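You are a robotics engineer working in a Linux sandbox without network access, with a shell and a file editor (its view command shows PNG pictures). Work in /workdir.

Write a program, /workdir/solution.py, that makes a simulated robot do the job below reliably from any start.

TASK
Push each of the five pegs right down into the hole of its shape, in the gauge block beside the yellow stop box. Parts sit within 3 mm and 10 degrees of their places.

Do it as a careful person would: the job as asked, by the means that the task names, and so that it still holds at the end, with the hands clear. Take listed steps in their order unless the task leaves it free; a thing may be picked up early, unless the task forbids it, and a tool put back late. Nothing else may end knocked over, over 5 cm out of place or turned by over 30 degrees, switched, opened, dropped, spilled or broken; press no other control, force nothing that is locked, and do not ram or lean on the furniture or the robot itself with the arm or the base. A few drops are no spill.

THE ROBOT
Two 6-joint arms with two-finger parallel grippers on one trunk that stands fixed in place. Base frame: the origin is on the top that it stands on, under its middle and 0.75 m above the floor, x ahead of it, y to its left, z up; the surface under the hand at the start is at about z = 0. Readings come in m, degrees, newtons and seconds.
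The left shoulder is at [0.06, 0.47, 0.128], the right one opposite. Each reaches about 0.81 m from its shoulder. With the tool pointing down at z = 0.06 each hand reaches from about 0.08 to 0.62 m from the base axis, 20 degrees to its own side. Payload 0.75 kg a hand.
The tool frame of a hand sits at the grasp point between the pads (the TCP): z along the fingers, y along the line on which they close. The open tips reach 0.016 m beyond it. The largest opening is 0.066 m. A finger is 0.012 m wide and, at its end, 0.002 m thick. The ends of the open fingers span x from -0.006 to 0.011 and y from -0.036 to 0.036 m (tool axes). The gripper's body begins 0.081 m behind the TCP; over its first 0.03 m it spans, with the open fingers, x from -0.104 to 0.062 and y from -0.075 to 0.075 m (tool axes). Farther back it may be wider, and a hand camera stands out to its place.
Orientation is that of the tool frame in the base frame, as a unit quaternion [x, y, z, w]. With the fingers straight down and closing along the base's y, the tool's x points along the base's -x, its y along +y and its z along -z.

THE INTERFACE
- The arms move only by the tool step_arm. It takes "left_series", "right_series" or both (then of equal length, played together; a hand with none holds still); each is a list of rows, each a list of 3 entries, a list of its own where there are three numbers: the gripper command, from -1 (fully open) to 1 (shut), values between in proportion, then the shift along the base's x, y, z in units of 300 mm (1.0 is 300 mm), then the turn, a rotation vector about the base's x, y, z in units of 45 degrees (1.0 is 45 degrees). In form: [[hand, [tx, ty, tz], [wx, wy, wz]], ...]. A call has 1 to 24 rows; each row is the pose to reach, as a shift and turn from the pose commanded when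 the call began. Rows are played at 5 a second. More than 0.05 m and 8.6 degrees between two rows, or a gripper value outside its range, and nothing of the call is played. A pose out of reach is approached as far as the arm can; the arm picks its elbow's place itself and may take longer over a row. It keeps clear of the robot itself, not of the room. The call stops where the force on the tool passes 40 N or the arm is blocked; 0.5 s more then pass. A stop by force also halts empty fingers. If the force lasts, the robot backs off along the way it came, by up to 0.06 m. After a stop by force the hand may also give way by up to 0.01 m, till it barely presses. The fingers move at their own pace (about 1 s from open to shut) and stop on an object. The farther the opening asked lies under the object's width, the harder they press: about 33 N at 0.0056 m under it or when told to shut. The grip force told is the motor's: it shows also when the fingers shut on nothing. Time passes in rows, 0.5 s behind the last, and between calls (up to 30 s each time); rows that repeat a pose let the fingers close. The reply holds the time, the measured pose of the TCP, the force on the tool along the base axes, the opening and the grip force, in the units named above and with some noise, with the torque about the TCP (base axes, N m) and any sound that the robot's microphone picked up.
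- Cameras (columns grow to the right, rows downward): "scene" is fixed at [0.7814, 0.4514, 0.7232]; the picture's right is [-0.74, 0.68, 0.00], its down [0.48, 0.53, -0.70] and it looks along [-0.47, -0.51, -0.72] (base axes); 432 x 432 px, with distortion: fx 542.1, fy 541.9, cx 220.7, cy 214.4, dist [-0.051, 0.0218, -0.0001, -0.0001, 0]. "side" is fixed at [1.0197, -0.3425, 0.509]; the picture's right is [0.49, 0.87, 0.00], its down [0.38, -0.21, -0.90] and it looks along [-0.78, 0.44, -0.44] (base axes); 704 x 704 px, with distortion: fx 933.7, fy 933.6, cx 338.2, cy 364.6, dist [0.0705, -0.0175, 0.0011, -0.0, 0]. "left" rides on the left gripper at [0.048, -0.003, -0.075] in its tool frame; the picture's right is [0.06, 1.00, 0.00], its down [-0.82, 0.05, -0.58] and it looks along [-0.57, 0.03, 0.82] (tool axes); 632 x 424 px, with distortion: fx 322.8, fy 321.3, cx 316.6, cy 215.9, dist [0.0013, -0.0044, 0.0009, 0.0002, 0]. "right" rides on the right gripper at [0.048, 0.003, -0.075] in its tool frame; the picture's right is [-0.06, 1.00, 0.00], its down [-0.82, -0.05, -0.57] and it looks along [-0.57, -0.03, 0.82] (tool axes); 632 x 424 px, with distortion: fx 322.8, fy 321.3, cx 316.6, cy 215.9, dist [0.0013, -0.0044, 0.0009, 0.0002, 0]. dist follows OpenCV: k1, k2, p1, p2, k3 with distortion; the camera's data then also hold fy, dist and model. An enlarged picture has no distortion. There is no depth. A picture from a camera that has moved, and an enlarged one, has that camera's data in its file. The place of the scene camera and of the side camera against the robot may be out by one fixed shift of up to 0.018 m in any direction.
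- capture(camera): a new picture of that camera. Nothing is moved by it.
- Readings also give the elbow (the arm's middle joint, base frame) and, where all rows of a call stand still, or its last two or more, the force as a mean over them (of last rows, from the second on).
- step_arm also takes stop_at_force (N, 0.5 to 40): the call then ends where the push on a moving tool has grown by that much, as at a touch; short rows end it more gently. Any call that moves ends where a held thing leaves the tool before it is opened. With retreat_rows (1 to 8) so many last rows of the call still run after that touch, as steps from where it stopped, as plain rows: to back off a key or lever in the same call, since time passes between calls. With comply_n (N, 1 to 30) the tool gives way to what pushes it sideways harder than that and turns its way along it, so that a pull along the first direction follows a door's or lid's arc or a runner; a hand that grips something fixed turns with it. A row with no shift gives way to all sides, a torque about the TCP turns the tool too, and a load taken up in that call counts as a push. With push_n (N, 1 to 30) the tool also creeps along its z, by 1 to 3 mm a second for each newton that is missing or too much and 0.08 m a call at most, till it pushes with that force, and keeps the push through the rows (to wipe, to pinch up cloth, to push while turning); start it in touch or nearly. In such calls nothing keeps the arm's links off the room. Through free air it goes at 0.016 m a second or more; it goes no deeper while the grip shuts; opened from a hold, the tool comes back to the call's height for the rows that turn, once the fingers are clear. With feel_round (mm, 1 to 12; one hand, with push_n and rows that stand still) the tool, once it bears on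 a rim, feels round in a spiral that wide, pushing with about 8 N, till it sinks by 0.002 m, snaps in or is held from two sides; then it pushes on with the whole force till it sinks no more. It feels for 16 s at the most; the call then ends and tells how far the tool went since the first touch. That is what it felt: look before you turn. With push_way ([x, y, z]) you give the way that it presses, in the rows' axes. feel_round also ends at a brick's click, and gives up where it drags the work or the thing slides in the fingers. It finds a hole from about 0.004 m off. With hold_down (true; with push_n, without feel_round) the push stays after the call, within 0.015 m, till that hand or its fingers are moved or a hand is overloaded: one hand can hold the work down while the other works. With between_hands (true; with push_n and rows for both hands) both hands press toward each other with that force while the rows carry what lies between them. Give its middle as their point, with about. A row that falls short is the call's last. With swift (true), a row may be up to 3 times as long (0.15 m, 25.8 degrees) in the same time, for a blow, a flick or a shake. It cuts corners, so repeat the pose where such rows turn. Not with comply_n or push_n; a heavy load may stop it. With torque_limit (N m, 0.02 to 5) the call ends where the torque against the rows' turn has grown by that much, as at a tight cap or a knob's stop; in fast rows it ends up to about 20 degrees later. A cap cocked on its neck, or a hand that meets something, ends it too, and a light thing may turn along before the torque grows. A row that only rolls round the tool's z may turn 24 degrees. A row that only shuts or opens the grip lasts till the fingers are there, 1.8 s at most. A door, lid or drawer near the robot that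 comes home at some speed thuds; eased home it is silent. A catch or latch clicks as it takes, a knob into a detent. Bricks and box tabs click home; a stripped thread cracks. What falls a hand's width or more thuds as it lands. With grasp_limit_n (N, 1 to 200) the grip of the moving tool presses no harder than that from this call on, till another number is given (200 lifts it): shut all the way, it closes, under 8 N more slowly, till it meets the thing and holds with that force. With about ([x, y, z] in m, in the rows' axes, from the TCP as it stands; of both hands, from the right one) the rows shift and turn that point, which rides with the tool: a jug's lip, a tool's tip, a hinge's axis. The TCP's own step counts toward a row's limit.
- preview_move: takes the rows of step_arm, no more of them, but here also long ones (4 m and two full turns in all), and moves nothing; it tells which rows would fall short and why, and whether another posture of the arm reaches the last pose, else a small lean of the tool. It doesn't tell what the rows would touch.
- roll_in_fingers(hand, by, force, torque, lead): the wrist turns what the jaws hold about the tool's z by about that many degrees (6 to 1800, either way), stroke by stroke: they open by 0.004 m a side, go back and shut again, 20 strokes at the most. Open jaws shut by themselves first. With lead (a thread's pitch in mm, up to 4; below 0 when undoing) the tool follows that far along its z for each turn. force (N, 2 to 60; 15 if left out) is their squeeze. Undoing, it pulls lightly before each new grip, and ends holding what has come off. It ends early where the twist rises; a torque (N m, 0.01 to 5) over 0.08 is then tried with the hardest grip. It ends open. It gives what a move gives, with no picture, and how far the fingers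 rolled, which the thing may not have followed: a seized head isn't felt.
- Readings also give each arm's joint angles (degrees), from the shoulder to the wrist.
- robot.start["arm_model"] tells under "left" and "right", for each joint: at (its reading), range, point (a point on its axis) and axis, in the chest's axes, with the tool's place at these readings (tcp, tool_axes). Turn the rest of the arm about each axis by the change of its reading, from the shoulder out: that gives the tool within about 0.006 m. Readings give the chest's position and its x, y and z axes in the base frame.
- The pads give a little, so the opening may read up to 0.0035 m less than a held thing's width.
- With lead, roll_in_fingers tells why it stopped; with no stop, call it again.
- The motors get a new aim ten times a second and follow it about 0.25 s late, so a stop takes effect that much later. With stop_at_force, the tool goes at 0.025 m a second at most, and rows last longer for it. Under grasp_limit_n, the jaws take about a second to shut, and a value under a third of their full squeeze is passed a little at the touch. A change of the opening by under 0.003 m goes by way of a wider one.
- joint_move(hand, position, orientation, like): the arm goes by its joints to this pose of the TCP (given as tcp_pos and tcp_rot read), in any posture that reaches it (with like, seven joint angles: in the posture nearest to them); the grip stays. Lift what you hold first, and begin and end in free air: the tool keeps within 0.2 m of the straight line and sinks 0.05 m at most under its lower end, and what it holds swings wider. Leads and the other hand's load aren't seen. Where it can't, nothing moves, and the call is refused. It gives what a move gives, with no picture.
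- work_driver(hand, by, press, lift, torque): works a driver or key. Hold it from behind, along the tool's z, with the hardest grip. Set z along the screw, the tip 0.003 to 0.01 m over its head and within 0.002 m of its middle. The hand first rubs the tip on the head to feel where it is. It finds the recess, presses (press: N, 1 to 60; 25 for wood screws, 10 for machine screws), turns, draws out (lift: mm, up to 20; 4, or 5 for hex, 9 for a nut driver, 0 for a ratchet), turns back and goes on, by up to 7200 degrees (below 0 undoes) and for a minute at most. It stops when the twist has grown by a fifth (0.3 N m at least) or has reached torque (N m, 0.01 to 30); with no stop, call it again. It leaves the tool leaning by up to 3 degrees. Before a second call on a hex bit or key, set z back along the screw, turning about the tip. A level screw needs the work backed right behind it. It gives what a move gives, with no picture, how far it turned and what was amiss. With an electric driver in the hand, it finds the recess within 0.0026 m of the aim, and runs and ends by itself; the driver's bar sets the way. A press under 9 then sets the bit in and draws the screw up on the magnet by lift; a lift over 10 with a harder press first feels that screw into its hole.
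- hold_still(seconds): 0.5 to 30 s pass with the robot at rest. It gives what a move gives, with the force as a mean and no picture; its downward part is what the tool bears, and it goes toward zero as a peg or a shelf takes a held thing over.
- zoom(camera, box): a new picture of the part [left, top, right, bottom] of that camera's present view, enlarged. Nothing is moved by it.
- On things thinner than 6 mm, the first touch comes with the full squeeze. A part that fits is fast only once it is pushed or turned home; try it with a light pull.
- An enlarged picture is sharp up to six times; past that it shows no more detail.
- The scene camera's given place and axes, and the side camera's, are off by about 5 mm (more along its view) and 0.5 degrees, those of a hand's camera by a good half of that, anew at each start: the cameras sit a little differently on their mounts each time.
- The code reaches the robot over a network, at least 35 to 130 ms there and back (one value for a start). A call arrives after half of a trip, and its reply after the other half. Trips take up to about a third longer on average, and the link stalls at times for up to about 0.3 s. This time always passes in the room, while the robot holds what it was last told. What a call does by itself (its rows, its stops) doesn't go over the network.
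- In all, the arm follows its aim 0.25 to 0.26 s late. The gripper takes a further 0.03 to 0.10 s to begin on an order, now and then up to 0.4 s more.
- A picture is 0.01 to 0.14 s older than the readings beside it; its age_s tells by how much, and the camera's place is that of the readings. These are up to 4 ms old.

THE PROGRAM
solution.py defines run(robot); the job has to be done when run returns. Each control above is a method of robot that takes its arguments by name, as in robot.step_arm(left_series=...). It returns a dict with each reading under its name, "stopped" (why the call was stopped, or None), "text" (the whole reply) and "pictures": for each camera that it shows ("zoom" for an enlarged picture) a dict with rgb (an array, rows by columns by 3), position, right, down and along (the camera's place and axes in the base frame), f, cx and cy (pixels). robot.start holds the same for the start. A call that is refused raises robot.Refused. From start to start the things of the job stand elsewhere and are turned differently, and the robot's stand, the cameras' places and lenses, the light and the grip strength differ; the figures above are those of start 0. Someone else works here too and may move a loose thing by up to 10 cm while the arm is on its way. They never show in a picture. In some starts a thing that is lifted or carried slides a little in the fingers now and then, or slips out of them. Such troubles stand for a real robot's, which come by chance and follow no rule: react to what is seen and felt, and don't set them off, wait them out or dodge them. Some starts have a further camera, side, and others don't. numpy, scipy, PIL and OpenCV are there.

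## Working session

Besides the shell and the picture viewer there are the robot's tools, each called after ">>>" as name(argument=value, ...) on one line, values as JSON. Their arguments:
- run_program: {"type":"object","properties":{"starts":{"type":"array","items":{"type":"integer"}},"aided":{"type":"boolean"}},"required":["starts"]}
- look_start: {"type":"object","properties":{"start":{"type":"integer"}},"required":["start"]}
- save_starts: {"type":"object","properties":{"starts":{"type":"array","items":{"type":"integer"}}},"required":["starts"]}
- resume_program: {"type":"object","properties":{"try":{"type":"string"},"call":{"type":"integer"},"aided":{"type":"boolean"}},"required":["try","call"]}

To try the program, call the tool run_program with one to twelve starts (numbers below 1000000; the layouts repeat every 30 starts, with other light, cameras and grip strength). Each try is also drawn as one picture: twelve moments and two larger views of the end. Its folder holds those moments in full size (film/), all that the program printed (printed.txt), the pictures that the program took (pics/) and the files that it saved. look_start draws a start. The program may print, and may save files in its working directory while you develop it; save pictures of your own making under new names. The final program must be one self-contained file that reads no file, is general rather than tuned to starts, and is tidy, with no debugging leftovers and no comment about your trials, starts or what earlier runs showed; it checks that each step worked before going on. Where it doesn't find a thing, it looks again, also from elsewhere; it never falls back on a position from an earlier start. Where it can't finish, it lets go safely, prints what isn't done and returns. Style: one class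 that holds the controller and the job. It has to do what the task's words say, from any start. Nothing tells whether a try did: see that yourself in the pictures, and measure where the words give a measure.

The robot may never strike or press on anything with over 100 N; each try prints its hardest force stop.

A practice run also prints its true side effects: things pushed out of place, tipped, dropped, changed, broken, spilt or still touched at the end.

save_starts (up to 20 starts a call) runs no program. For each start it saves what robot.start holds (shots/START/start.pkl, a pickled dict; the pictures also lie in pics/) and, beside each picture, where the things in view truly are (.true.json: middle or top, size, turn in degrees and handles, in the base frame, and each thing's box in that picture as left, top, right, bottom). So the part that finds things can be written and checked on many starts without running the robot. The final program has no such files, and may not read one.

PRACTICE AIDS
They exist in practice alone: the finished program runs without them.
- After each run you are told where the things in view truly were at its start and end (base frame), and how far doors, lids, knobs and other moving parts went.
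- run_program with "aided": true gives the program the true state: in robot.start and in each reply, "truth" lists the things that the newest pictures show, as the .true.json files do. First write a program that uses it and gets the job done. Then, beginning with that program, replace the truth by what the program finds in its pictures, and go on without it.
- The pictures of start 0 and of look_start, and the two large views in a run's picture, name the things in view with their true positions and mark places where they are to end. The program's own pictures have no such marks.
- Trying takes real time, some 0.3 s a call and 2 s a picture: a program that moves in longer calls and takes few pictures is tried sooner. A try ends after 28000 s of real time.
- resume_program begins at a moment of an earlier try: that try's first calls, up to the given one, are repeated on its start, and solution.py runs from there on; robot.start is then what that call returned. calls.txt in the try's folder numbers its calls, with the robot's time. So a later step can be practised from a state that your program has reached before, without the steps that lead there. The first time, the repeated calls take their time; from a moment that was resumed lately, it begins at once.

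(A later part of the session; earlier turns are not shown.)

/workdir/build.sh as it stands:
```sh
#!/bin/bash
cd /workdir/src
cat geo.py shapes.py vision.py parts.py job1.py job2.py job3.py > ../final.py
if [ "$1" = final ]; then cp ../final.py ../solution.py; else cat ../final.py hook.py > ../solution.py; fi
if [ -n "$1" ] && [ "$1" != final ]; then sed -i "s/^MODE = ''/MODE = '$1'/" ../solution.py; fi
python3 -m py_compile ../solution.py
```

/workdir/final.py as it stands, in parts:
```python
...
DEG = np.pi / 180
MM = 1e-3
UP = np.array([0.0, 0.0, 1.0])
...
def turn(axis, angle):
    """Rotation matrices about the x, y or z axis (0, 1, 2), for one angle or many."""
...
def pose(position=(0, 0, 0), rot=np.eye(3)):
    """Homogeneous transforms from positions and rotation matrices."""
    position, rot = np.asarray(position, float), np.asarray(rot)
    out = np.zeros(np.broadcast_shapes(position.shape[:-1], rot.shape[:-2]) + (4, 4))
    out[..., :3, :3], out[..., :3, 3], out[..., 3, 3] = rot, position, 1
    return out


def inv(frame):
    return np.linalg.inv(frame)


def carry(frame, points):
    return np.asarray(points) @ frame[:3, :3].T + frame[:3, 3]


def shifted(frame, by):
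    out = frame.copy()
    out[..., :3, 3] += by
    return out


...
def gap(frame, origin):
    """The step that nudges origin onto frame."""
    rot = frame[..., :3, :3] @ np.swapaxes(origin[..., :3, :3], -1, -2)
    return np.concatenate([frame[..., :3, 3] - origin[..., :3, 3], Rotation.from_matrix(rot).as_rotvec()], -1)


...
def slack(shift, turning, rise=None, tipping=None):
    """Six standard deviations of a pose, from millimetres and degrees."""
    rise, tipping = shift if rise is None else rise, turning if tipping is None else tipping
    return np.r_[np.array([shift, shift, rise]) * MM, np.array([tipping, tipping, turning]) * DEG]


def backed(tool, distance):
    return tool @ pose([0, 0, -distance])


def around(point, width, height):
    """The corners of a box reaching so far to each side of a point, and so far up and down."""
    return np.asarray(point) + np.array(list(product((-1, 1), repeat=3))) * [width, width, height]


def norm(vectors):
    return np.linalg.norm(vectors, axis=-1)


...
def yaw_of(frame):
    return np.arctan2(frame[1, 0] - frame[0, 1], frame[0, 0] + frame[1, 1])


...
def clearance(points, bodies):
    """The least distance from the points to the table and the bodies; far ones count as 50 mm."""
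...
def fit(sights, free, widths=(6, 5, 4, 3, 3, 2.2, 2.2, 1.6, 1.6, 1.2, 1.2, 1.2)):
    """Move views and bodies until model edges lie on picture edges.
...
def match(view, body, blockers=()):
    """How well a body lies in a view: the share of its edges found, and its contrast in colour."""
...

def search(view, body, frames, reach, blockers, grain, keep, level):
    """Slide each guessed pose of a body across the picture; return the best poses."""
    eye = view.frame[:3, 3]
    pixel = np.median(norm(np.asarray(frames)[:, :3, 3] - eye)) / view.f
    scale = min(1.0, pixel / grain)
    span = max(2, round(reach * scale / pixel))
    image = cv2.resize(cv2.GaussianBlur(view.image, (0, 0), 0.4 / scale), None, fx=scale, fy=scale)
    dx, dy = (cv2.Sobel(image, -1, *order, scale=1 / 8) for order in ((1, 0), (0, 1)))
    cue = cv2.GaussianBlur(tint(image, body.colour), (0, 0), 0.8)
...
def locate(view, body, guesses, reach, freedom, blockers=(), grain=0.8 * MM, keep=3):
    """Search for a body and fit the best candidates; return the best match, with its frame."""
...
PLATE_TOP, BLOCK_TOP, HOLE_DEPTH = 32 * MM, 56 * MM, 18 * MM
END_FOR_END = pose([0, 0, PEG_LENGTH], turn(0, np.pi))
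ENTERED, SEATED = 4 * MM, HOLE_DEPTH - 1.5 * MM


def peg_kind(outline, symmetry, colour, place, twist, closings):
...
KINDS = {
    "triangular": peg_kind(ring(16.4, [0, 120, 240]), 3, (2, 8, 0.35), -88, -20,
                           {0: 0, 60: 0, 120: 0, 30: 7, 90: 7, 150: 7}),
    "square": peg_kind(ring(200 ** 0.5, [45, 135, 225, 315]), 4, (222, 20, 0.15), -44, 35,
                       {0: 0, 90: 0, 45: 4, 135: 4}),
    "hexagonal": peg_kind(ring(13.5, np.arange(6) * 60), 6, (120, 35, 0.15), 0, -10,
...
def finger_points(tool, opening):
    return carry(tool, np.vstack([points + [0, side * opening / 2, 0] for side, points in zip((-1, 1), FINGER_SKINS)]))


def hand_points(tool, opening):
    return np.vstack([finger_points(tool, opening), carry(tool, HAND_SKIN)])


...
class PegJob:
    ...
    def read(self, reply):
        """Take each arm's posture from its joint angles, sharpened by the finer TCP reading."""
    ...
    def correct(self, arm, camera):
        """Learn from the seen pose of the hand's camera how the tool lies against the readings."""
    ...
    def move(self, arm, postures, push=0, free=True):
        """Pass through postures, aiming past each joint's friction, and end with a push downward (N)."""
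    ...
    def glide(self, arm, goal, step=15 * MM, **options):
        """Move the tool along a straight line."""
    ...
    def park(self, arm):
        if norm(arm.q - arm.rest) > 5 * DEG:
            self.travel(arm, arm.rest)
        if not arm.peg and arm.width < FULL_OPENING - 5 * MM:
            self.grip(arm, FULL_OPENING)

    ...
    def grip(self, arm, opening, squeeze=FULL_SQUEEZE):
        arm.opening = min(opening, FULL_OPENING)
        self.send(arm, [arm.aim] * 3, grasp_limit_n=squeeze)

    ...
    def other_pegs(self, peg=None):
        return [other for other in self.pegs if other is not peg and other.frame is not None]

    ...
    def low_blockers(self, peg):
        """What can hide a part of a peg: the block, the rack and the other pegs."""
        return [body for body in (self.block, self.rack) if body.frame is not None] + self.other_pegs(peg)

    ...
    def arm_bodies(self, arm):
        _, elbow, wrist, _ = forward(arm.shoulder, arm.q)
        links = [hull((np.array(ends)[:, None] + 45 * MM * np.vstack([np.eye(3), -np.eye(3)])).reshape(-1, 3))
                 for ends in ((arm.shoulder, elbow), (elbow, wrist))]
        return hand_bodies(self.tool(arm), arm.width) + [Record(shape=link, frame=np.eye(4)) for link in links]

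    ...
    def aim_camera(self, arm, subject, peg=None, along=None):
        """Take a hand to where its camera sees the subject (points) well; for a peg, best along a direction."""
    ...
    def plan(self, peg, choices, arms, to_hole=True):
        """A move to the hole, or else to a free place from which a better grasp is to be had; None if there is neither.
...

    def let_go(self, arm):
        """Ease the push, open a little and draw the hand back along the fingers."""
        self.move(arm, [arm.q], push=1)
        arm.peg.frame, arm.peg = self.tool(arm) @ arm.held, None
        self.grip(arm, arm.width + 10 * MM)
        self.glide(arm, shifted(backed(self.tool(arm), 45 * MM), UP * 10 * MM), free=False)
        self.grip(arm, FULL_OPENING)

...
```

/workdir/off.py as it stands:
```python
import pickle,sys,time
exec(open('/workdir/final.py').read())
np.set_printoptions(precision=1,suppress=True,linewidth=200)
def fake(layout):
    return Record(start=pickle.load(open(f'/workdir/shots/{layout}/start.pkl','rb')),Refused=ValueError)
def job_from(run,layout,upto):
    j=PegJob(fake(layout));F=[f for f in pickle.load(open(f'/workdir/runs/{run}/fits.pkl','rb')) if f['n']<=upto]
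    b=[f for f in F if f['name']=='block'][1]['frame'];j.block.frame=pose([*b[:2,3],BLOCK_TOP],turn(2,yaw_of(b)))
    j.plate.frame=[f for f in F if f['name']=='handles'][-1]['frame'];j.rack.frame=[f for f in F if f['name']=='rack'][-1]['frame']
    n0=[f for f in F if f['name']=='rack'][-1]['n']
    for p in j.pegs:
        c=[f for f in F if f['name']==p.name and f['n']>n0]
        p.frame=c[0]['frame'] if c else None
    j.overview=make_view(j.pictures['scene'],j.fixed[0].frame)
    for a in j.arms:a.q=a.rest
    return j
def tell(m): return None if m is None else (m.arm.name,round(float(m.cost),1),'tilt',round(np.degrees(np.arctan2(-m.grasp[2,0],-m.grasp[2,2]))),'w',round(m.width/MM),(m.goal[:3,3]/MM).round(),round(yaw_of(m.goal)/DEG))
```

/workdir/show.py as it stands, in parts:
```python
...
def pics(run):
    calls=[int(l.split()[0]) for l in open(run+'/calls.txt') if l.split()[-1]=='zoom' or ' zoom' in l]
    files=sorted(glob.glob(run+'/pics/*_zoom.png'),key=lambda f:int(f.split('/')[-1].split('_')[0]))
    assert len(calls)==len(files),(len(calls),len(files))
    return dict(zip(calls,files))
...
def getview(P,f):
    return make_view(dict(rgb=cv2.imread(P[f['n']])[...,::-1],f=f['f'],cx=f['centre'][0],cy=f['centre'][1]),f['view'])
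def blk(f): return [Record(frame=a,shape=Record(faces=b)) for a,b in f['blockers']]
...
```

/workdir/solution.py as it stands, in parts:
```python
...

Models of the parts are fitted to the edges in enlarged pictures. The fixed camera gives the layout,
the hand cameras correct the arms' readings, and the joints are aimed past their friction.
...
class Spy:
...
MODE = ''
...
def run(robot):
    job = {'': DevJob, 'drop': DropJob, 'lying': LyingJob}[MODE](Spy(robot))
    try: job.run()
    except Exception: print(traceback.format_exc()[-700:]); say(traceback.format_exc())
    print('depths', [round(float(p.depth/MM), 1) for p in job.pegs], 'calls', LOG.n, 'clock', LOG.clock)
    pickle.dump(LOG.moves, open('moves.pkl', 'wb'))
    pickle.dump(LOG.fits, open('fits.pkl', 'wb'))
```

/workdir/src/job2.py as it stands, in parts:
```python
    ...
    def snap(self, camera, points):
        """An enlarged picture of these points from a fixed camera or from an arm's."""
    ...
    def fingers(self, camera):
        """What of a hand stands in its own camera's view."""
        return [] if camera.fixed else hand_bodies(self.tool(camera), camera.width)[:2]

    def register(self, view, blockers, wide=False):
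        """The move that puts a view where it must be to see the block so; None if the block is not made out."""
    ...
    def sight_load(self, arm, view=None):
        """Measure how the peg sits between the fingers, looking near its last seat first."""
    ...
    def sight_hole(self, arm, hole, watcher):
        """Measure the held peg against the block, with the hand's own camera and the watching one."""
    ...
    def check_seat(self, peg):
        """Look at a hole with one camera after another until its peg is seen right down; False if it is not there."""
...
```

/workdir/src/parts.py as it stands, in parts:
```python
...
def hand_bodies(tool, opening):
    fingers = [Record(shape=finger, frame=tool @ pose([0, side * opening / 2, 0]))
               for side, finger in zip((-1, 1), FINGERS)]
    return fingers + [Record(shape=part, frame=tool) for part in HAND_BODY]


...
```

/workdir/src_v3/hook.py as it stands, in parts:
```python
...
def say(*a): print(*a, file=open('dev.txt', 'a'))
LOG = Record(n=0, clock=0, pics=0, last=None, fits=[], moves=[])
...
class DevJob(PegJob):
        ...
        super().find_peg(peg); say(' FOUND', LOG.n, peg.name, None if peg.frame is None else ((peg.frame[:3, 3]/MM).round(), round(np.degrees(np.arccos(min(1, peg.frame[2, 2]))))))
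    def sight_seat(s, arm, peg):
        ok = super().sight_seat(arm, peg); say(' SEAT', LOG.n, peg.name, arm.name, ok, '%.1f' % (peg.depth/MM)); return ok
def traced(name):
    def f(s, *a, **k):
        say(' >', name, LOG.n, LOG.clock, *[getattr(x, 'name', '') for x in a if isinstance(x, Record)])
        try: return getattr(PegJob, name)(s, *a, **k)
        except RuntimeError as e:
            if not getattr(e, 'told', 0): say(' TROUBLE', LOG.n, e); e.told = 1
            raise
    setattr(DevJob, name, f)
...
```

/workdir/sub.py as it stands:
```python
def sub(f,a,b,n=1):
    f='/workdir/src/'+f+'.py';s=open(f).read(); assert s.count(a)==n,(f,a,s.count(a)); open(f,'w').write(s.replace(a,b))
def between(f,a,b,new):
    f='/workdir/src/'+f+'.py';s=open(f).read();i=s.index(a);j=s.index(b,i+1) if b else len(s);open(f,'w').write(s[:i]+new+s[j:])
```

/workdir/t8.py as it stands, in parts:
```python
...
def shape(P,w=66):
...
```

```bash
cd /workdir && cat > t36.py <<'E'
from off import *
from show import *
import glob,re
exec(open('/workdir/final.py').read())
# clearance of the hand from the seated pegs at each let_go after push_home, from logged joint fits
for run in sorted(glob.glob('runs/01[56]_*')):
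    F=pickle.load(open(run+'/fits.pkl','rb'));L=open(run+'/dev.txt').read().splitlines()
    b=[f for f in F if f['name']=='block'][1]['frame'];B=pose([*b[:2,3],BLOCK_TOP],turn(2,yaw_of(b)))
    seated=[];out=[];last=None
    for i,l in enumerate(L):
        if l.startswith(' PLAN'):plan=l.split()
        if l.startswith('    joint'):last=int(l.split()[1])
        if l.startswith(' > push_home'):ph=True
        if l.startswith(' > stand'):ph=False
        if l.startswith(' > let_go') and ph:
            fs=[f for f in F if f['n']==last and f['tag']=='joint']
            f=fs[-1];name=f['name']
            hand=blk(f)[:2]
            tool=hand[0].frame.copy();tool[:3,3]=(hand[0].frame[:3,3]+hand[1].frame[:3,3])/2;w=norm(hand[0].frame[:3,3]-hand[1].frame[:3,3])
            obs=[Record(shape=KINDS[s].shape,frame=shifted(B@KINDS[s].hole,-UP*HOLE_DEPTH)) for s in seated if s!=name]
            if obs:
                r=[clearance(hand_points(shifted(backed(tool,45*MM*s),UP*10*MM*s),w+10*MM),obs) for s in np.linspace(0,1,10)]
                r2=clearance(hand_points(shifted(backed(tool,45*MM),UP*10*MM),66*MM),obs)
                out.append('%s t%s %.1f/%.1f/%.0f'%(name[:3],plan[7],clearance(hand_points(tool,w),obs)/MM,min(r)/MM,r2/MM))
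            seated.append(name)
    print(run[5:],' | '.join(out))
E
python3 t36.py
```

```text
015_start125 squ t15 9.5/5.5/37 | hex t30 18.0/21.4/50 | hal t20 7.8/4.0/31 | fla t14 17.9/14.4/34
015_start158 squ t15 8.2/4.5/36 | hex t45 15.8/19.2/50 | hal t11 20.7/19.5/47 | fla t14 17.2/13.9/35
015_start189 squ t30 9.2/5.5/40 | hex t30 7.4/4.0/36 | hal t30 16.8/18.5/50 | fla t20 19.3/15.8/39
015_start222 hex t15 19.2/22.9/50 | hal t10 18.1/19.4/48 | fla t15 17.7/14.4/35 | tri t20 8.7/5.8/31
015_start253 hal t25 19.4/18.3/50 | hex t45 11.6/7.4/47 | squ t10 18.4/17.1/39 | tri t25 5.6/2.4/36
015_start284 squ t35 15.5/15.6/50 | hex t40 13.5/12.3/45 | hal t23 11.2/8.5/35 | fla t30 8.7/4.5/25
015_start315 fla t40 50.0/50.0/50 | squ t35 8.3/5.4/38 | hal t30 17.1/14.1/38 | hex t45 4.6/0.6/16
015_start347 hex t30 19.4/19.6/50 | squ t20 13.8/11.1/39 | tri t19 11.3/9.4/42 | fla t45 9.4/4.6/14
016_start378 squ t15 17.3/17.1/49 | hex t20 15.3/14.1/35 | hal t10 20.2/21.7/50 | fla t9 13.7/9.5/37
016_start409 hal t10 21.9/21.1/49 | hex t15 22.9/23.6/50 | squ t15 13.2/10.0/38 | tri t19 12.1/10.0/42
016_start441 hal t35 16.4/13.6/36 | hex t50 20.8/22.2/50 | squ t15 20.3/19.1/41 | tri t40 7.7/4.8/34
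016_start472 squ t25 17.0/16.6/50 | hex t40 13.6/12.4/46 | hal t15 8.6/5.2/34 | fla t19 10.5/7.0/32
016_start503 squ t35 15.1/15.9/50 | hex t45 18.3/19.4/50 | hal t25 9.8/5.9/33 | fla t14 18.3/18.2/43
016_start534 hal t45 16.9/16.0/50 | hex t39 11.7/7.3/39 | squ t24 13.4/10.7/40 | tri t60 22.8/24.9/50
016_start565 squ t40 15.0/16.9/50 | hex t40 12.0/10.8/47 | hal t40 8.0/4.3/27 | fla t19 20.0/16.6/37
016_start596 hal t10 21.1/20.3/45 | hex t45 20.3/21.2/50 | squ t15 14.7/12.7/35 | tri t30 20.8/23.0/50
016_start627 hal t15 21.8/21.0/49 | hex t60 21.7/21.9/50 | tri t30 50.0/50.0/50 | squ t-60 5.6/1.9/11Traceback (most recent call last):
  File "/workdir/t36.py", line 24, in <module>
    out.append('%s t%s %.1f/%.1f/%.0f'%(name[:3],plan[7],clearance(hand_points(tool,w),obs)/MM,min(r)/MM,r2/MM))
                                                 ~~~~^^^
IndexError: list index out of range
```

```bash
cd /workdir && d=runs/016_start680; grep -v "^    loc\|^   mv\|FOUND" $d/dev.txt | cut -c1-130 | sed -n '/half-round left direct cost 0.2/,/SEAT 307/p'
```

```text
 PLAN half-round left direct cost 0.2 tilt 50 w 19 [630.  62.  44.] 0.0s
 > insert 192 358.1 left
    joint 196 blo e0.00 n0 | 197 blo e0.81 n201 | 196 hal e0.94 n73 | 197 hal e0.91 n122
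  TIP [ 1.5  1.4 39.5 -0.2 -1.6 -1.3] held [ 2.8  0.2  1.6 -0.4 -0.7  0.4]
    joint 199 blo e0.00 n0 | 200 blo e0.81 n234 | 199 hal e0.94 n73 | 200 hal e0.92 n119
  TIP [ 1.1 -2.  13.9 -0.3  0.5 -0.8] held [ 2.8  0.   1.4  0.3 -1.1  0.9]
    joint 204 blo e0.00 n0 | 205 blo e0.83 n188 | 204 hal e0.93 n72 | 205 hal e0.93 n117
  TIP [ 0.9 -0.3  5.3  0.  -0.1 -0.7] held [ 2.9 -0.   1.2  0.7 -1.3  1.3]
    joint 212 blo e0.00 n0 | 213 blo e0.85 n156 | 212 hal e0.94 n61 | 213 hal e0.92 n85
  TIP [ 0.9  0.3 -2.3 -0.1  1.7 -0.9] held [ 4.8 -0.4 -1.4  1.7  1.   1.7]
 > coax 213 387.9 left
    joint 215 blo e0.42 n26 | 216 blo e0.86 n160 | 215 hal e0.91 n58 | 216 hal e0.91 n80
  TIP [ 1.4  0.4 -2.1 -0.3  0.1 -0.7] held [ 5.7 -0.4 -2.8  2.6  1.3  2.4]
 > coax 216 394.0 left
    joint 218 blo e0.37 n32 | 219 blo e0.86 n159 | 218 hal e0.92 n63 | 219 hal e0.90 n79
  TIP [ 1.6  2.2 -2.4  0.1  0.4 -0.6] held [ 7.  -0.4 -4.6  2.9  2.4  2.3]
    joint 222 blo e0.00 n0 | 223 blo e0.83 n177 | 222 hal e0.91 n72 | 223 hal e0.85 n111
  TIP [-0.7 -0.6  4.2 -0.3  0.5  0.4] held [ 6.5 -0.5 -3.9  3.2  2.2  2.7]
    joint 230 blo e0.59 n30 | 231 blo e0.87 n159 | 230 hal e0.92 n63 | 231 hal e0.89 n77
  TIP [ 1.9  1.1 -2.7 -0.1 -0.2 -0.9] held [ 7.8 -0.6 -6.   4.2  2.4  3.2]
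 > coax 231 413.6 left
    joint 233 blo e0.46 n38 | 234 blo e0.86 n160 | 233 hal e0.94 n61 | 234 hal e0.74 n67
  TIP [ 1.9  2.3 -6.8  0.6 -0.1 -0.8] held [ 8.4 -0.6 -6.8  4.5  3.7  3.3]
 > push_home 234 419.9 left right
    joint 236 blo e0.00 n0 | 237 blo e0.87 n154 | 236 hal e0.81 n52 | 237 hal e0.83 n61
  TIP [ 1.3  2.2 -2.6  4.2  1.7  2.1] held [ 10.5   0.  -10.5   3.6   8.5   3.4]
 > coax 237 424.3 left
    joint 240 blo e0.51 n32 | 241 blo e0.85 n153 | 240 hal e0.89 n58 | 241 hal e0.78 n56
    joint 240 blo e0.48 n33 | 241 blo e0.84 n154 | 240 hal e0.87 n54 | 241 hal e0.78 n58
    joint 240 blo e0.46 n34 | 241 blo e0.84 n155 | 240 hal e0.85 n60 | 241 hal e0.82 n68
  TIP [ 1.2  2.  -4.2  4.5  3.2 -2. ] held [  8.2   0.3 -16.5   5.4  15.    4.6]
 TROUBLE 241 the half-round peg does not go right down
 > retreat 241 433.6 right
 > retreat 241 433.6 left
 > deliver 243 439.7 left
 PLAN half-round left direct cost 8.8 tilt 65 w 19 [630.  62.  44.] 0.0s
 > insert 244 439.7 left
    joint 247 blo e0.00 n0 | 248 blo e0.80 n224 | 247 hal e0.84 n74 | 248 hal e0.89 n96
  TIP [-3.   1.9 44.7  0.6 -0.2  4.5] held [-3.9  0.5  4.6 -4.8 -0.4 -2. ]
    joint 251 blo e0.00 n0 | 252 blo e0.83 n206 | 251 hal e0.87 n74 | 252 hal e0.92 n122
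  TIP [ 0.9  1.6 12.8  2.7 -1.6  0.3] held [-3.8  0.6  4.5 -5.3  0.1 -2.2]
    joint 258 blo e0.70 n35 | 259 blo e0.84 n173 | 258 hal e0.86 n74 | 259 hal e0.90 n114
  TIP [ 1.4  2.4  3.2  1.  -0.9 -0.1] held [-3.9  0.6  4.5 -5.1  0.  -1.8]
    joint 266 blo e0.51 n34 | 267 blo e0.87 n163 | 266 hal e0.88 n63 | 267 hal e0.91 n94
  TIP [ 1.9  1.1  0.6  0.3 -1.1 -0.7] held [-3.7  0.4  4.3 -4.4 -0.5 -1.7]
 > coax 267 468.6 left
    joint 269 blo e0.81 n35 | 270 blo e0.87 n152 | 269 hal e0.88 n48 | 270 hal e0.94 n89
  TIP [ 0.4 -0.5 -1.2 -0.4  0.2  0.2] held [-4.1  0.3  4.7 -4.4 -0.  -1.6]
 > coax 270 474.6 left
    joint 272 blo e0.00 n0 | 273 blo e0.85 n150 | 272 hal e0.90 n48 | 273 hal e0.93 n88
    joint 272 blo e0.00 n0 | 273 blo e0.85 n150 | 272 hal e0.90 n47 | 273 hal e0.93 n88
    joint 272 blo e0.00 n0 | 273 blo e0.85 n150 | 272 hal e0.90 n48 | 273 hal e0.93 n89
  TIP [-0.7  0.6 -1.4  0.5  0.7  0.4] held [-3.5  0.1  3.7 -4.6  0.7 -2.3]
    joint 276 blo e0.00 n0 | 277 blo e0.84 n173 | 276 hal e0.88 n75 | 277 hal e0.90 n126
  TIP [-0.4  0.7  3.7  1.  -0.4  0.6] held [-3.7  0.3  3.8 -5.5  1.3 -2.4]
    joint 284 blo e0.86 n32 | 285 blo e0.85 n147 | 284 hal e0.89 n48 | 285 hal e0.92 n83
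  TIP [-0.3  0.  -1.8 -0.1 -0.4 -0.7] held [-3.7  0.1  3.9 -4.9  1.  -2.3]
 > coax 285 494.5 left
    joint 287 blo e0.90 n32 | 288 blo e0.84 n147 | 287 hal e0.91 n48 | 288 hal e0.92 n87
    joint 287 blo e0.89 n33 | 288 blo e0.84 n151 | 287 hal e0.91 n48 | 288 hal e0.93 n87
    joint 287 blo e0.84 n34 | 288 blo e0.85 n152 | 287 hal e0.91 n48 | 288 hal e0.93 n88
  TIP [-0.2 -0.  -1.9  0.9  0.5  1.1] held [-3.3  0.2  2.8 -5.3  2.4 -2.4]
 > coax 288 500.2 left
    joint 290 blo e0.79 n48 | 291 blo e0.85 n150 | 290 hal e0.90 n41 | 291 hal e0.90 n87
    joint 290 blo e0.77 n38 | 291 blo e0.85 n150 | 290 hal e0.89 n40 | 291 hal e0.90 n86
    joint 290 blo e0.89 n51 | 291 blo e0.84 n132 | 290 hal e0.90 n43 | 291 hal e0.91 n88
  TIP [-0.4  0.1 -7.5  1.5  0.2 -0.5] held [-3.5  0.3  2.7 -5.2  3.1 -2. ]
 > push_home 291 506.7 left right
    joint 293 blo e0.77 n103 | 294 blo e0.84 n144 | 293 hal e0.87 n31 | 294 hal e0.91 n76
    joint 293 blo e0.77 n103 | 294 blo e0.82 n127 | 293 hal e0.88 n31 | 294 hal e0.91 n76
    joint 293 blo e0.77 n104 | 294 blo e0.83 n126 | 293 hal e0.88 n31 | 294 hal e0.91 n76
  TIP [ -0.1  -0.4 -18.   -0.   -0.1  -0. ] held [-3.1  0.2  2.1 -5.2  3.4 -2.4]
 > let_go 294 511.6 left
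 > survey 298 521.3
 SEAT 307 half-round scene True 17.7
```

```bash
cd /workdir && rm -rf src_v4 && cp -r src src_v4 && cat sub.py && cat > e7.py <<'E'
from sub import *
between('job2', "    def sight_hole(self", "    def check_seat(self", '''    def sight_hole(self, arm, hole, watcher):
        """Measure the held peg against the block, with the hand's own camera and others, till two see both."""
        peg, hand = arm.peg, hand_bodies(self.tool(arm), arm.width)
        area = np.vstack([around(hole[:3, 3], 55 * MM, 5 * MM), carry(self.tool(arm) @ arm.held, peg.shape.corners)])
        own = self.snap(arm, area)
        self.sight_load(arm, own)
        shift = self.register(own, hand[:2])
        guesses = [] if shift is None else [(shift @ own.frame, shift @ peg.frame)]
        witnesses, others = len(guesses), []
        for camera in [watcher] + [camera for camera in self.fixed if camera is not watcher]:
            if witnesses == 2:
                break
            view = self.snap(camera, area)
            blockers = self.fingers(camera) or self.arm_bodies(self.other(arm))
            shift = self.register(view, blockers + hand)
            if shift is None:
                continue
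            view.frame = shift @ view.frame
            found = locate(view, peg, [peg.frame], 20 * MM, slack(6, 3), blockers + hand + self.low_blockers(peg))
            if found.edges > 0.5 and found.contrast > 0.25:
                guesses += [(frame, found.frame) for frame, _ in guesses]
                guesses.append((found.frame @ inv(peg.frame) @ own.frame, found.frame))
                others.append(Record(camera=camera, view=view, blockers=blockers))
                witnesses += 1
        if not guesses:
            raise RuntimeError(f"the hole for the {peg.name} peg is not seen")
        free = [(own, slack(5, 2)), (peg, slack(5, 2))] + [(other.view, slack(10, 2)) for other in others]
        registered, results = [other.view.frame for other in others], []
        for guess in guesses:
            set_frames(free, [*guess, *registered])
            hand = hand_bodies(own.frame @ inv(arm.lens), arm.width)
            views = [(own, hand[:2])] + [(other.view, hand + other.blockers) for other in others]
            sights = [(view, self.block, hands + self.other_pegs()) for view, hands in views]
            sights += [(view, peg, hands + self.low_blockers(peg)) for view, hands in views]
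            fit(sights, free)
            results.append((sum(match(*sight).edges for sight in sights), [thing.frame for thing, _ in free]))
        set_frames(free, max(results, key=lambda result: result[0])[1])
        self.correct(arm, own.frame)
        for other in others:
            if not other.camera.fixed:
                self.correct(other.camera, other.view.frame)
        arm.held, peg.depth = inv(self.tool(arm)) @ peg.frame, max(0, BLOCK_TOP - peg.frame[2, 3])

    def sight_seat(self, camera, peg):
        """A view of a released peg in its hole, brought into line with the block; None if it is not seen there."""
        hole = self.block.frame @ peg.kind.hole
        peg.frame = shifted(hole, -UP * peg.depth)
        view = self.snap(camera, around(hole[:3, 3] + UP * 20 * MM, 60 * MM, 35 * MM))
        shift = self.register(view, self.fingers(camera))
        if shift is None:
            return None
        view.frame = shift @ view.frame
        blockers = [Record(shape=finger.shape, frame=shift @ finger.frame) for finger in self.fingers(camera)]
        blockers += self.low_blockers(peg)
        guesses = [shifted(hole, -UP * depth) for depth in np.linspace(0, HOLE_DEPTH, 9)]
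        found = locate(view, peg, guesses, 2 * MM, IN_HOLE, blockers)
        if found.edges < 0.55 or found.contrast < 0.25:
            return None
        return Record(sight=(view, peg, blockers), frame=found.frame)

''')
E
python3 e7.py; grep -n "def check_seat" -A12 src/job2.py
```

```text
def sub(f,a,b,n=1):
    f='/workdir/src/'+f+'.py';s=open(f).read(); assert s.count(a)==n,(f,a,s.count(a)); open(f,'w').write(s.replace(a,b))
def between(f,a,b,new):
    f='/workdir/src/'+f+'.py';s=open(f).read();i=s.index(a);j=s.index(b,i+1) if b else len(s);open(f,'w').write(s[:i]+new+s[j:])
301:    def check_seat(self, peg):
302-        """Look at a hole with one camera after another until its peg is seen right down; False if it is not there."""
303-        subject, seen = around((self.block.frame @ peg.kind.hole)[:3, 3] + UP * 20 * MM, 15 * MM, 18 * MM), False
304-        for camera in self.fixed + self.arms:
305-            if camera.fixed or self.aim_camera(camera, subject):
306-                seen |= self.sight_seat(camera, peg)
307-            if not camera.fixed:
308-                self.park(camera)
309-            if seen and peg.depth > SEATED:
310-                break
311-        return seen
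```

```bash
cd /workdir && cat > t37.py <<'E'
from show import *
import glob,re
exec(open('/workdir/final.py').read())
np.set_printoptions(precision=1,suppress=True,linewidth=200)
for run in sorted(glob.glob('runs/01[456]_*')):
    F=pickle.load(open(run+'/fits.pkl','rb'));L=open(run+'/dev.txt').read().splitlines();P=None
    b=[f for f in F if f['name']=='block'][1]['frame'];B=pose([*b[:2,3],BLOCK_TOP],turn(2,yaw_of(b)))
    groups=[]
    for l in L:
        if l.startswith(' SEAT'):
            _,n,name,cam,ok,d=l.split()[:6] if len(l.split())>5 else (0,0,0,0,0,0)
            if cam=='scene':groups.append([])
            if ok=='True' and groups:groups[-1].append((int(n),name,cam,float(d)))
    for g in groups:
        if len(g)<2:continue
        P=P or pics(run);name=g[0][1];kind=KINDS[name];hole=B@kind.hole
        peg=Record(shape=kind.shape,colour=kind.colour,frame=None);S=[];fr=[]
        for n,_,cam,d in g:
            f=[f for f in F if f['n']==n and f['name']==name][-1];v=getview(P,f);S.append((v,peg,blk(f)));fr.append(f['frame'])
        out=[]
        for k in range(2,len(g)+1):
          for lean in (1,):
            res=[]
            for f0 in fr[:k]+[shifted(hole,-UP*np.mean([x[3] for x in g[:k]])*MM)]:
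                peg.frame=f0;fit(S[:k],[(peg,slack(.4,lean,rise=5))]);res.append((round(sum(match(*s).edges for s in S[:k]),2),peg.frame))
            out.append([(e,round((BLOCK_TOP-f[2,3])/MM,1)) for e,f in res]);best=max(res,key=lambda r:r[0])[1]
        gg=gap(best,hole)
        print(run[5:],name,[(c,d) for _,_,c,d in g],[[(float(a),float(b)) for a,b in o] for o in out],np.r_[gg[:3]/MM,gg[3:]/DEG])
E
python3 t37.py
```

```text
014_start58 hexagonal [('scene', 15.2), ('side', 18.3)] [[(1.54, 18.4), (1.56, 18.3), (1.54, 18.3)]] [ -0.2  -0.9 -18.3  -1.1   0.    0.4]
014_start58 hexagonal [('scene', 15.3), ('side', 18.3)] [[(1.52, 18.4), (1.55, 18.3), (1.53, 18.3)]] [ -0.2  -0.9 -18.3  -1.2   0.1   0.4]
014_start58 hexagonal [('scene', 13.9), ('side', 18.2)] [[(1.55, 18.4), (1.57, 18.2), (1.53, 18.2)]] [ -0.2  -0.9 -18.2  -1.1   0.1   0.3]
014_start58 hexagonal [('scene', 15.0), ('side', 18.3)] [[(1.55, 18.5), (1.53, 18.3), (1.52, 18.3)]] [ -1.2  -0.3 -18.5  -0.5   1.2  -0.1]
014_start58 hexagonal [('scene', 14.6), ('side', 18.3)] [[(1.53, 18.3), (1.53, 18.2), (1.49, 18.2)]] [ -1.2  -0.3 -18.3  -0.4   1.3  -0.1]
014_start61 triangular [('scene', 16.0), ('side', 18.4)] [[(1.58, 18.2), (1.59, 18.2), (1.58, 18.2)]] [ -0.2   0.5 -18.2   0.4   0.3   0.5]
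014_start61 triangular [('scene', 15.2), ('side', 18.4)] [[(1.43, 18.1), (1.55, 18.4), (1.53, 18.4)]] [ -0.2   0.2 -18.4   0.3   0.7   0.5]
014_start61 triangular [('scene', 15.2), ('side', 18.4)] [[(1.39, 16.4), (1.55, 18.4), (1.53, 18.4)]] [ -0.3   0.2 -18.4   0.3   0.8   0.5]
014_start62 triangular [('scene', 15.2), ('side', 18.3)] [[(1.34, 17.6), (1.37, 17.7), (1.36, 17.7)]] [  0.3   0.2 -17.7  -0.    0.6   1. ]
014_start62 square [('scene', 13.7), ('side', 18.2)] [[(1.33, 16.1), (1.48, 17.6), (1.45, 17.6)]] [  0.6   0.4 -17.6   0.4   0.3   0.5]
014_start62 square [('scene', 14.1), ('side', 18.1)] [[(1.37, 17.0), (1.5, 17.7), (1.47, 17.7)]] [  0.7   0.5 -17.7   0.6   0.1   0.4]
014_start62 triangular [('scene', 15.5), ('side', 18.2)] [[(1.32, 17.7), (1.35, 17.7), (1.35, 17.7)]] [  0.3   0.2 -17.7   0.1   0.6   1. ]
014_start62 triangular [('scene', 15.5), ('side', 18.2)] [[(1.33, 17.7), (1.36, 17.7), (1.36, 17.7)]] [  0.3   0.2 -17.7   0.1   0.6   1. ]
014_start62 triangular [('scene', 15.5), ('side', 18.2)] [[(1.31, 17.7), (1.35, 17.8), (1.34, 17.7)]] [  0.3   0.2 -17.8   0.1   0.6   1.1]
014_start62 triangular [('scene', 15.5), ('side', 18.3)] [[(1.31, 17.7), (1.34, 17.7), (1.35, 17.7)]] [  0.1   0.1 -17.7  -0.1   0.7   1. ]
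014_start64 flat [('scene', 13.5), ('side', 18.5)] [[(1.31, 18.0), (1.47, 17.9), (1.5, 18.0)]] [  0.3   0.1 -18.   -0.9   0.7   0.3]
014_start64 half-round [('scene', 14.5), ('side', 18.6)] [[(1.5, 17.8), (1.54, 17.9), (1.53, 17.8)]] [  0.1   0.9 -17.9   0.    0.4  -0.3]
014_start64 hexagonal [('scene', 15.4), ('side', 19.0)] [[(1.56, 18.4), (1.54, 18.3), (1.58, 18.4)]] [  0.1   0.2 -18.4  -0.2   0.8   0. ]
014_start64 half-round [('scene', 14.2), ('side', 18.6)] [[(1.52, 17.8), (1.55, 17.8), (1.54, 17.8)]] [  0.3   0.6 -17.8  -0.4   0.2  -0.3]
014_start64 square [('scene', 15.2), ('side', 18.8)] [[(1.54, 18.0), (1.58, 17.9), (1.59, 18.0)]] [  0.2  -0.2 -18.   -0.6   0.5   0.2]
014_start64 hexagonal [('scene', 15.2), ('side', 18.4)] [[(1.49, 17.3), (1.49, 17.4), (1.51, 17.4)]] [  0.3   0.  -17.4  -0.3   1.1  -0.2]
014_start64 triangular [('scene', 16.5), ('side', 16.2), ('left', 18.8)] [[(1.4, 15.4), (1.41, 15.4), (1.39, 15.4)], [(1.46, 15.5), (1.47, 15.6), (1.46, 18.7), (1.46, 15.6)]] [  0.4  -1.4 -15.6  -0.4  -0.2  -0.1]
014_start64 square [('scene', 15.6), ('side', 14.2), ('left', 18.7)] [[(1.05, 15.4), (1.1, 15.2), (1.04, 15.3)], [(1.59, 18.1), (1.28, 15.3), (1.72, 19.1), (1.59, 18.1)]] [ -0.1   0.5 -19.1   0.1   1.   -0.6]
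015_start125 triangular [('scene', 16.1), ('side', 17.9)] [[(1.62, 17.8), (1.7, 17.8), (1.68, 17.8)]] [ -0.1   0.4 -17.8   0.3   0.3  -0.2]
015_start125 triangular [('scene', 16.1), ('side', 18.0)] [[(1.63, 17.8), (1.7, 17.9), (1.68, 17.9)]] [ -0.1   0.4 -17.9   0.3   0.3  -0.3]
015_start125 triangular [('scene', 16.1), ('side', 18.0)] [[(1.63, 17.8), (1.7, 17.9), (1.69, 17.9)]] [ -0.1   0.4 -17.9   0.3   0.3  -0.2]
015_start189 triangular [('scene', 8.3), ('left', 18.4)] [[(1.2, 7.9), (1.62, 18.7), (1.61, 18.6)]] [  0.   -0.1 -18.7   0.    0.7  -0.3]
015_start189 triangular [('scene', 14.7), ('left', 17.7)] [[(1.61, 17.4), (1.61, 17.5), (1.61, 17.5)]] [ -0.4  -0.2 -17.4  -0.2   0.3  -0.3]
015_start189 square [('scene', 16.2), ('left', 17.2)] [[(1.73, 18.5), (1.7, 18.3), (1.73, 18.5)]] [  0.   -0.  -18.5   0.2  -0.2  -0.1]
015_start189 triangular [('scene', 15.2), ('left', 18.2)] [[(1.65, 17.8), (1.64, 17.9), (1.64, 17.9)]] [ -0.1  -0.1 -17.8   0.3  -0.3  -0.1]
015_start189 triangular [('scene', 8.7), ('left', 18.0)] [[(1.26, 14.7), (1.61, 17.8), (1.62, 17.7)]] [ -0.1  -0.1 -17.7   0.4  -0.2  -0.1]
015_start189 square [('scene', 13.6), ('left', 17.2)] [[(1.51, 17.6), (1.49, 17.5), (1.5, 17.7)]] [ -0.8   0.3 -17.6  -0.4   0.4  -0.6]
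015_start222 square [('scene', 15.2), ('side', 17.9)] [[(1.68, 17.7), (1.69, 17.7), (1.69, 17.7)]] [ -0.   -0.1 -17.7  -0.    0.3   0.3]
015_start222 square [('scene', 15.2), ('side', 17.9)] [[(1.66, 17.8), (1.7, 17.8), (1.69, 17.7)]] [ -0.   -0.1 -17.8   0.    0.3   0.3]
015_start253 flat [('scene', 16.0), ('side', 18.1)] [[(1.52, 17.8), (1.52, 17.8), (1.52, 17.8)]] [ -0.2  -0.1 -17.8   0.5   0.7   0.1]
015_start253 triangular [('scene', 14.5), ('side', 17.4)] [[(1.37, 17.2), (1.35, 17.2), (1.36, 17.3)]] [  0.1  -0.6 -17.2  -0.6   0.3   0.7]
015_start284 triangular [('scene', 14.9), ('side', 18.0)] [[(1.62, 18.1), (1.64, 18.1), (1.61, 18.1)]] [ -0.5   0.6 -18.1   0.8  -0.    0.6]
015_start284 triangular [('scene', 13.6), ('side', 17.9)] [[(1.27, 15.5), (1.6, 18.1), (1.57, 18.1)]] [ -0.5   0.5 -18.1   1.1  -0.4   0.6]
015_start284 square [('scene', 15.5), ('side', 18.1)] [[(1.62, 17.6), (1.66, 17.6), (1.65, 17.5)]] [  0.3   0.2 -17.6  -0.1   0.4   0.8]
015_start284 square [('scene', 15.3), ('side', 17.8)] [[(1.61, 17.5), (1.66, 17.5), (1.64, 17.5)]] [  0.5   0.3 -17.5   0.2   0.    0.7]
015_start284 triangular [('scene', 13.8), ('side', 17.8)] [[(1.31, 16.2), (1.49, 18.1), (1.49, 18.2)]] [ -0.1   0.6 -18.1   0.8  -1.3   0.3]
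015_start315 square [('scene', 16.0), ('side', 18.0)] [[(1.65, 17.7), (1.72, 17.8), (1.69, 17.8)]] [  0.2  -0.7 -17.8  -0.1  -0.2   0.4]
015_start347 half-round [('scene', 14.3), ('side', 18.4)] [[(1.59, 18.2), (1.66, 18.2), (1.64, 18.1)]] [ -0.1  -0.2 -18.2  -0.7  -0.1  -0.2]
015_start347 square [('scene', 16.0), ('side', 18.3)] [[(1.68, 18.1), (1.68, 18.2), (1.68, 18.1)]] [ -0.   -0.  -18.1  -0.   -0.3  -0.7]
015_start347 square [('scene', 15.9), ('side', 18.3)] [[(1.68, 18.2), (1.68, 18.2), (1.68, 18.2)]] [ -0.1  -0.1 -18.2  -0.   -0.2  -0.7]
015_start347 square [('scene', 16.0), ('side', 18.3)] [[(1.7, 18.2), (1.7, 18.2), (1.7, 18.2)]] [ -0.1  -0.1 -18.2  -0.1  -0.2  -0.7]
016_start378 hexagonal [('scene', 13.4), ('side', 17.7)] [[(1.18, 12.8), (1.61, 17.7), (1.58, 17.7)]] [ -0.1  -0.6 -17.7  -0.6   0.2   0. ]
016_start409 hexagonal [('scene', 14.7), ('side', 18.0)] [[(1.72, 18.1), (1.73, 18.1), (1.73, 18.1)]] [  0.1   0.  -18.1   0.4   0.3   0.6]
016_start409 square [('scene', 11.5), ('side', 18.2)] [[(1.37, 10.9), (1.73, 18.2), (1.72, 18.2)]] [ -0.2   0.2 -18.2   0.4   0.2  -0.1]
016_start409 square [('scene', 15.7), ('side', 18.3)] [[(1.67, 18.4), (1.71, 18.3), (1.68, 18.3)]] [ -0.5  -0.3 -18.3   0.2   0.5   0.1]
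016_start441 square [('scene', 15.4), ('side', 18.0)] [[(1.61, 17.8), (1.68, 17.9), (1.68, 17.9)]] [  0.1   0.  -17.9   0.2  -0.5   0.1]
016_start441 flat [('scene', 15.6), ('side', 18.2)] [[(1.58, 17.7), (1.59, 17.7), (1.6, 17.7)]] [ -0.   -0.1 -17.7   0.7   0.5   0.3]
016_start472 square [('scene', 15.8), ('side', 18.4)] [[(1.55, 18.3), (1.65, 18.2), (1.62, 18.2)]] [  0.4   0.5 -18.2   0.5   0.1  -0.7]
016_start472 square [('scene', 15.7), ('side', 18.4)] [[(1.45, 18.3), (1.53, 18.3), (1.5, 18.3)]] [  0.4   0.2 -18.3   0.7  -0.1  -0.1]
016_start503 hexagonal [('scene', 14.6), ('side', 18.3)] [[(1.63, 17.9), (1.67, 17.8), (1.68, 17.8)]] [  0.1  -0.1 -17.8   0.1  -0.    0.3]
016_start534 half-round [('scene', 15.9), ('side', 17.7)] [[(1.66, 18.2), (1.66, 18.1), (1.66, 18.1)]] [ -0.3  -0.4 -18.2  -0.   -0.1   0.5]
016_start534 triangular [('scene', 15.0), ('side', 17.5)] [[(1.66, 17.8), (1.71, 17.8), (1.72, 17.9)]] [  0.   -0.  -17.9   0.3  -0.4   0. ]
016_start534 flat [('scene', 15.7), ('side', 17.9)] [[(1.43, 18.3), (1.37, 18.2), (1.41, 18.2)]] [ -0.5  -0.6 -18.3  -0.4   0.2  -0.3]
016_start565 square [('scene', 16.0), ('left', 18.0)] [[(1.66, 17.9), (1.68, 18.1), (1.66, 18.1)]] [ -0.4   0.1 -18.1   0.    0.5  -0.4]
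016_start565 square [('scene', 15.4), ('left', 17.4)] [[(1.6, 18.0), (1.62, 17.8), (1.62, 18.1)]] [ -0.7   0.2 -17.8   0.4   0.9   0.1]
016_start565 square [('scene', 16.5), ('left', 18.2)] [[(1.64, 18.5), (1.62, 18.5), (1.66, 18.6)]] [ -0.   -0.1 -18.6   0.1   0.4  -0.4]
016_start565 square [('scene', 16.4), ('left', 17.9)] [[(1.67, 18.6), (1.68, 18.6), (1.67, 18.6)]] [ -0.3   0.2 -18.6   0.4   1.2  -0.6]
016_start565 hexagonal [('scene', 16.4), ('left', 18.5)] [[(1.7, 18.8), (1.71, 18.9), (1.7, 18.8)]] [  0.4   0.3 -18.9   0.4   0.7   0. ]
016_start596 half-round [('scene', 14.8), ('side', 18.1)] [[(1.67, 18.1), (1.69, 18.2), (1.67, 18.2)]] [ -0.2  -0.5 -18.2  -0.7   0.5   0.5]
016_start596 square [('scene', 16.4), ('side', 18.2)] [[(1.62, 18.0), (1.63, 18.1), (1.62, 18.1)]] [ -0.2  -0.3 -18.1  -0.1   0.3  -0.3]
016_start596 hexagonal [('scene', 15.9), ('side', 18.2)] [[(1.72, 18.1), (1.7, 18.2), (1.69, 18.3)]] [ -0.3  -0.6 -18.1  -0.4   0.4  -0.4]
016_start627 triangular [('scene', 15.0), ('left', 15.1), ('right', 18.8)] [[(1.6, 17.1), (1.62, 16.9), (1.65, 16.7)], [(2.04, 17.2), (2.08, 17.1), (2.13, 17.2), (2.23, 17.0)]] [  0.1  -0.2 -17.    3.2   1.   -0.4]
016_start680 hexagonal [('scene', 15.7), ('side', 18.0)] [[(1.58, 17.5), (1.59, 17.5), (1.6, 17.5)]] [ -0.1   0.2 -17.5  -0.9   0.3  -0.2]
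016_start680 triangular [('scene', 15.0), ('side', 18.0)] [[(1.72, 17.6), (1.7, 17.6), (1.73, 17.6)]] [  0.3  -0.1 -17.6  -0.    0.2   0.1]
016_start697 square [('scene', 16.4), ('side', 18.1)] [[(1.64, 18.2), (1.65, 18.2), (1.64, 18.2)]] [  0.4   0.4 -18.2   0.8  -0.   -0.9]
016_start697 hexagonal [('scene', 14.4), ('side', 18.4)] [[(1.53, 18.4), (1.56, 18.4), (1.54, 18.4)]] [  0.   -0.1 -18.4   0.2   0.1  -0.1]
016_start697 hexagonal [('scene', 14.4), ('side', 18.3)] [[(1.54, 18.2), (1.57, 18.3), (1.57, 18.3)]] [  0.1  -0.1 -18.3   0.3   0.1  -0.1]
```

```bash
cd /workdir && cat > e8.py <<'E'
from sub import *
between('job2', "        free = [(own, slack(5, 2)), (peg", "        self.correct(arm, own.frame)\n        for other", '''
        def sights():
            hand = hand_bodies(own.frame @ inv(arm.lens), arm.width)
            views = [(own, hand[:2])] + [(other.view, hand + other.blockers) for other in others]
            return ([(view, self.block, hands + self.other_pegs()) for view, hands in views]
                    + [(view, peg, hands + self.low_blockers(peg)) for view, hands in views])

        fit_best(sights, [(own, slack(5, 2)), (peg, slack(5, 2))] + [(other.view, slack(10, 2)) for other in others],
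                 [[*guess, *(other.view.frame for other in others)] for guess in guesses])
''')
between('job2', "    def check_seat(self", None, '''    def check_seat(self, peg):
        """Measure how deep a peg stands in its hole, adding views till it is seen right down; False if it is absent."""
        subject, seen = around((self.block.frame @ peg.kind.hole)[:3, 3] + UP * 20 * MM, 15 * MM, 18 * MM), []
        for camera in self.fixed + self.arms:
            if camera.fixed or self.aim_camera(camera, subject):
                seen += filter(None, [self.sight_seat(camera, peg)])
            if not camera.fixed:
                self.park(camera)
            if seen:
                fit_best(lambda: [find.sight for find in seen], [(peg, IN_HOLE)], [[find.frame] for find in seen])
                peg.depth = max(0, BLOCK_TOP - peg.frame[2, 3])
                if peg.depth > SEATED + 0.8 * MM * (len(seen) == 1):
                    break
        return bool(seen)

''')
sub('vision', '''def search(view, body''', '''def fit_best(sights, free, starts):
    """Fit from each start (a frame for each free thing) and keep the best match; sights() lists the sights."""
    def put(frames):
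        for (thing, _), frame in zip(free, frames):
            thing.frame = frame

    results = []
    for start in starts:
        put(start)
        seen = sights()
        fit(seen, free)
        results.append((sum(match(*sight).edges for sight in seen), [thing.frame for thing, _ in free]))
    put(max(results, key=lambda result: result[0])[1])


def search(view, body''')
sub('parts', "ENTERED, SEATED = 4 * MM, HOLE_DEPTH - 1.5 * MM\n", "ENTERED, SEATED = 4 * MM, HOLE_DEPTH - 1.5 * MM\nIN_HOLE = slack(0.4, 1, rise=5)\n")
between('job3', "    def let_go(self", "        self.glide(arm, shifted(backed(self.tool(arm), 45", '''    def let_go(self, arm):
        """Ease the push, open as far as the neighbouring pegs allow and draw the hand back along the fingers."""
        self.move(arm, [arm.q], push=1)
        room = clearance(finger_points(self.tool(arm), arm.width) , self.other_pegs(arm.peg))
        arm.peg.frame, arm.peg = self.tool(arm) @ arm.held, None
        self.grip(arm, arm.width + np.clip(room + 1 * MM, 7 * MM, 10 * MM))
''')
sub('job3','arm.width) , self','arm.width), self')
between('hook', "    def sight_seat(s", "def traced", '''    def sight_seat(s, arm, peg):
        r = super().sight_seat(arm, peg); say(' SEAT', LOG.n, peg.name, arm.name, bool(r), '%.1f' % ((BLOCK_TOP - r.frame[2, 3])/MM if r else 0)); return r
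    def check_seat(s, peg):
        r = super().check_seat(peg); say(' DEPTH', LOG.n, peg.name, r, '%.1f' % (peg.depth/MM)); return r
''')
E
python3 e8.py; ./build.sh; sed -n '/def sight_hole/,/def sight_seat/p' src/job2.py; awk 'length>120' final.py
```

```text
    def sight_hole(self, arm, hole, watcher):
        """Measure the held peg against the block, with the hand's own camera and others, till two see both."""
        peg, hand = arm.peg, hand_bodies(self.tool(arm), arm.width)
        area = np.vstack([around(hole[:3, 3], 55 * MM, 5 * MM), carry(self.tool(arm) @ arm.held, peg.shape.corners)])
        own = self.snap(arm, area)
        self.sight_load(arm, own)
        shift = self.register(own, hand[:2])
        guesses = [] if shift is None else [(shift @ own.frame, shift @ peg.frame)]
        witnesses, others = len(guesses), []
        for camera in [watcher] + [camera for camera in self.fixed if camera is not watcher]:
            if witnesses == 2:
                break
            view = self.snap(camera, area)
            blockers = self.fingers(camera) or self.arm_bodies(self.other(arm))
            shift = self.register(view, blockers + hand)
            if shift is None:
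                continue
            view.frame = shift @ view.frame
            found = locate(view, peg, [peg.frame], 20 * MM, slack(6, 3), blockers + hand + self.low_blockers(peg))
            if found.edges > 0.5 and found.contrast > 0.25:
                guesses += [(frame, found.frame) for frame, _ in guesses]
                guesses.append((found.frame @ inv(peg.frame) @ own.frame, found.frame))
                others.append(Record(camera=camera, view=view, blockers=blockers))
                witnesses += 1
        if not guesses:
            raise RuntimeError(f"the hole for the {peg.name} peg is not seen")

        def sights():
            hand = hand_bodies(own.frame @ inv(arm.lens), arm.width)
            views = [(own, hand[:2])] + [(other.view, hand + other.blockers) for other in others]
            return ([(view, self.block, hands + self.other_pegs()) for view, hands in views]
                    + [(view, peg, hands + self.low_blockers(peg)) for view, hands in views])

        fit_best(sights, [(own, slack(5, 2)), (peg, slack(5, 2))] + [(other.view, slack(10, 2)) for other in others],
                 [[*guess, *(other.view.frame for other in others)] for guess in guesses])
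        self.correct(arm, own.frame)
        for other in others:
            if not other.camera.fixed:
                self.correct(other.camera, other.view.frame)
        arm.held, peg.depth = inv(self.tool(arm)) @ peg.frame, max(0, BLOCK_TOP - peg.frame[2, 3])

    def sight_seat(self, camera, peg):
```

```bash
cd /workdir && python3 - <<'E'
import pickle
print([l for l in range(30) if 'side' not in pickle.load(open(f'shots/{l}/start.pkl','rb'))['pictures']])
from sub import *
sub('hook', "    job = {'': DevJob, 'drop': DropJob, 'lying': LyingJob}[MODE](Spy(robot))", """    spy = Spy(robot)
    if MODE == 'noside': spy.start = dict(spy.start, pictures={k: v for k, v in spy.start['pictures'].items() if k != 'side'})
    job = {'': DevJob, 'noside': DevJob, 'drop': DropJob, 'lying': LyingJob}[MODE](spy)""")
E
./build.sh noside; grep -n "^MODE" solution.py
```

```text
[]
1660:MODE = 'noside'
```

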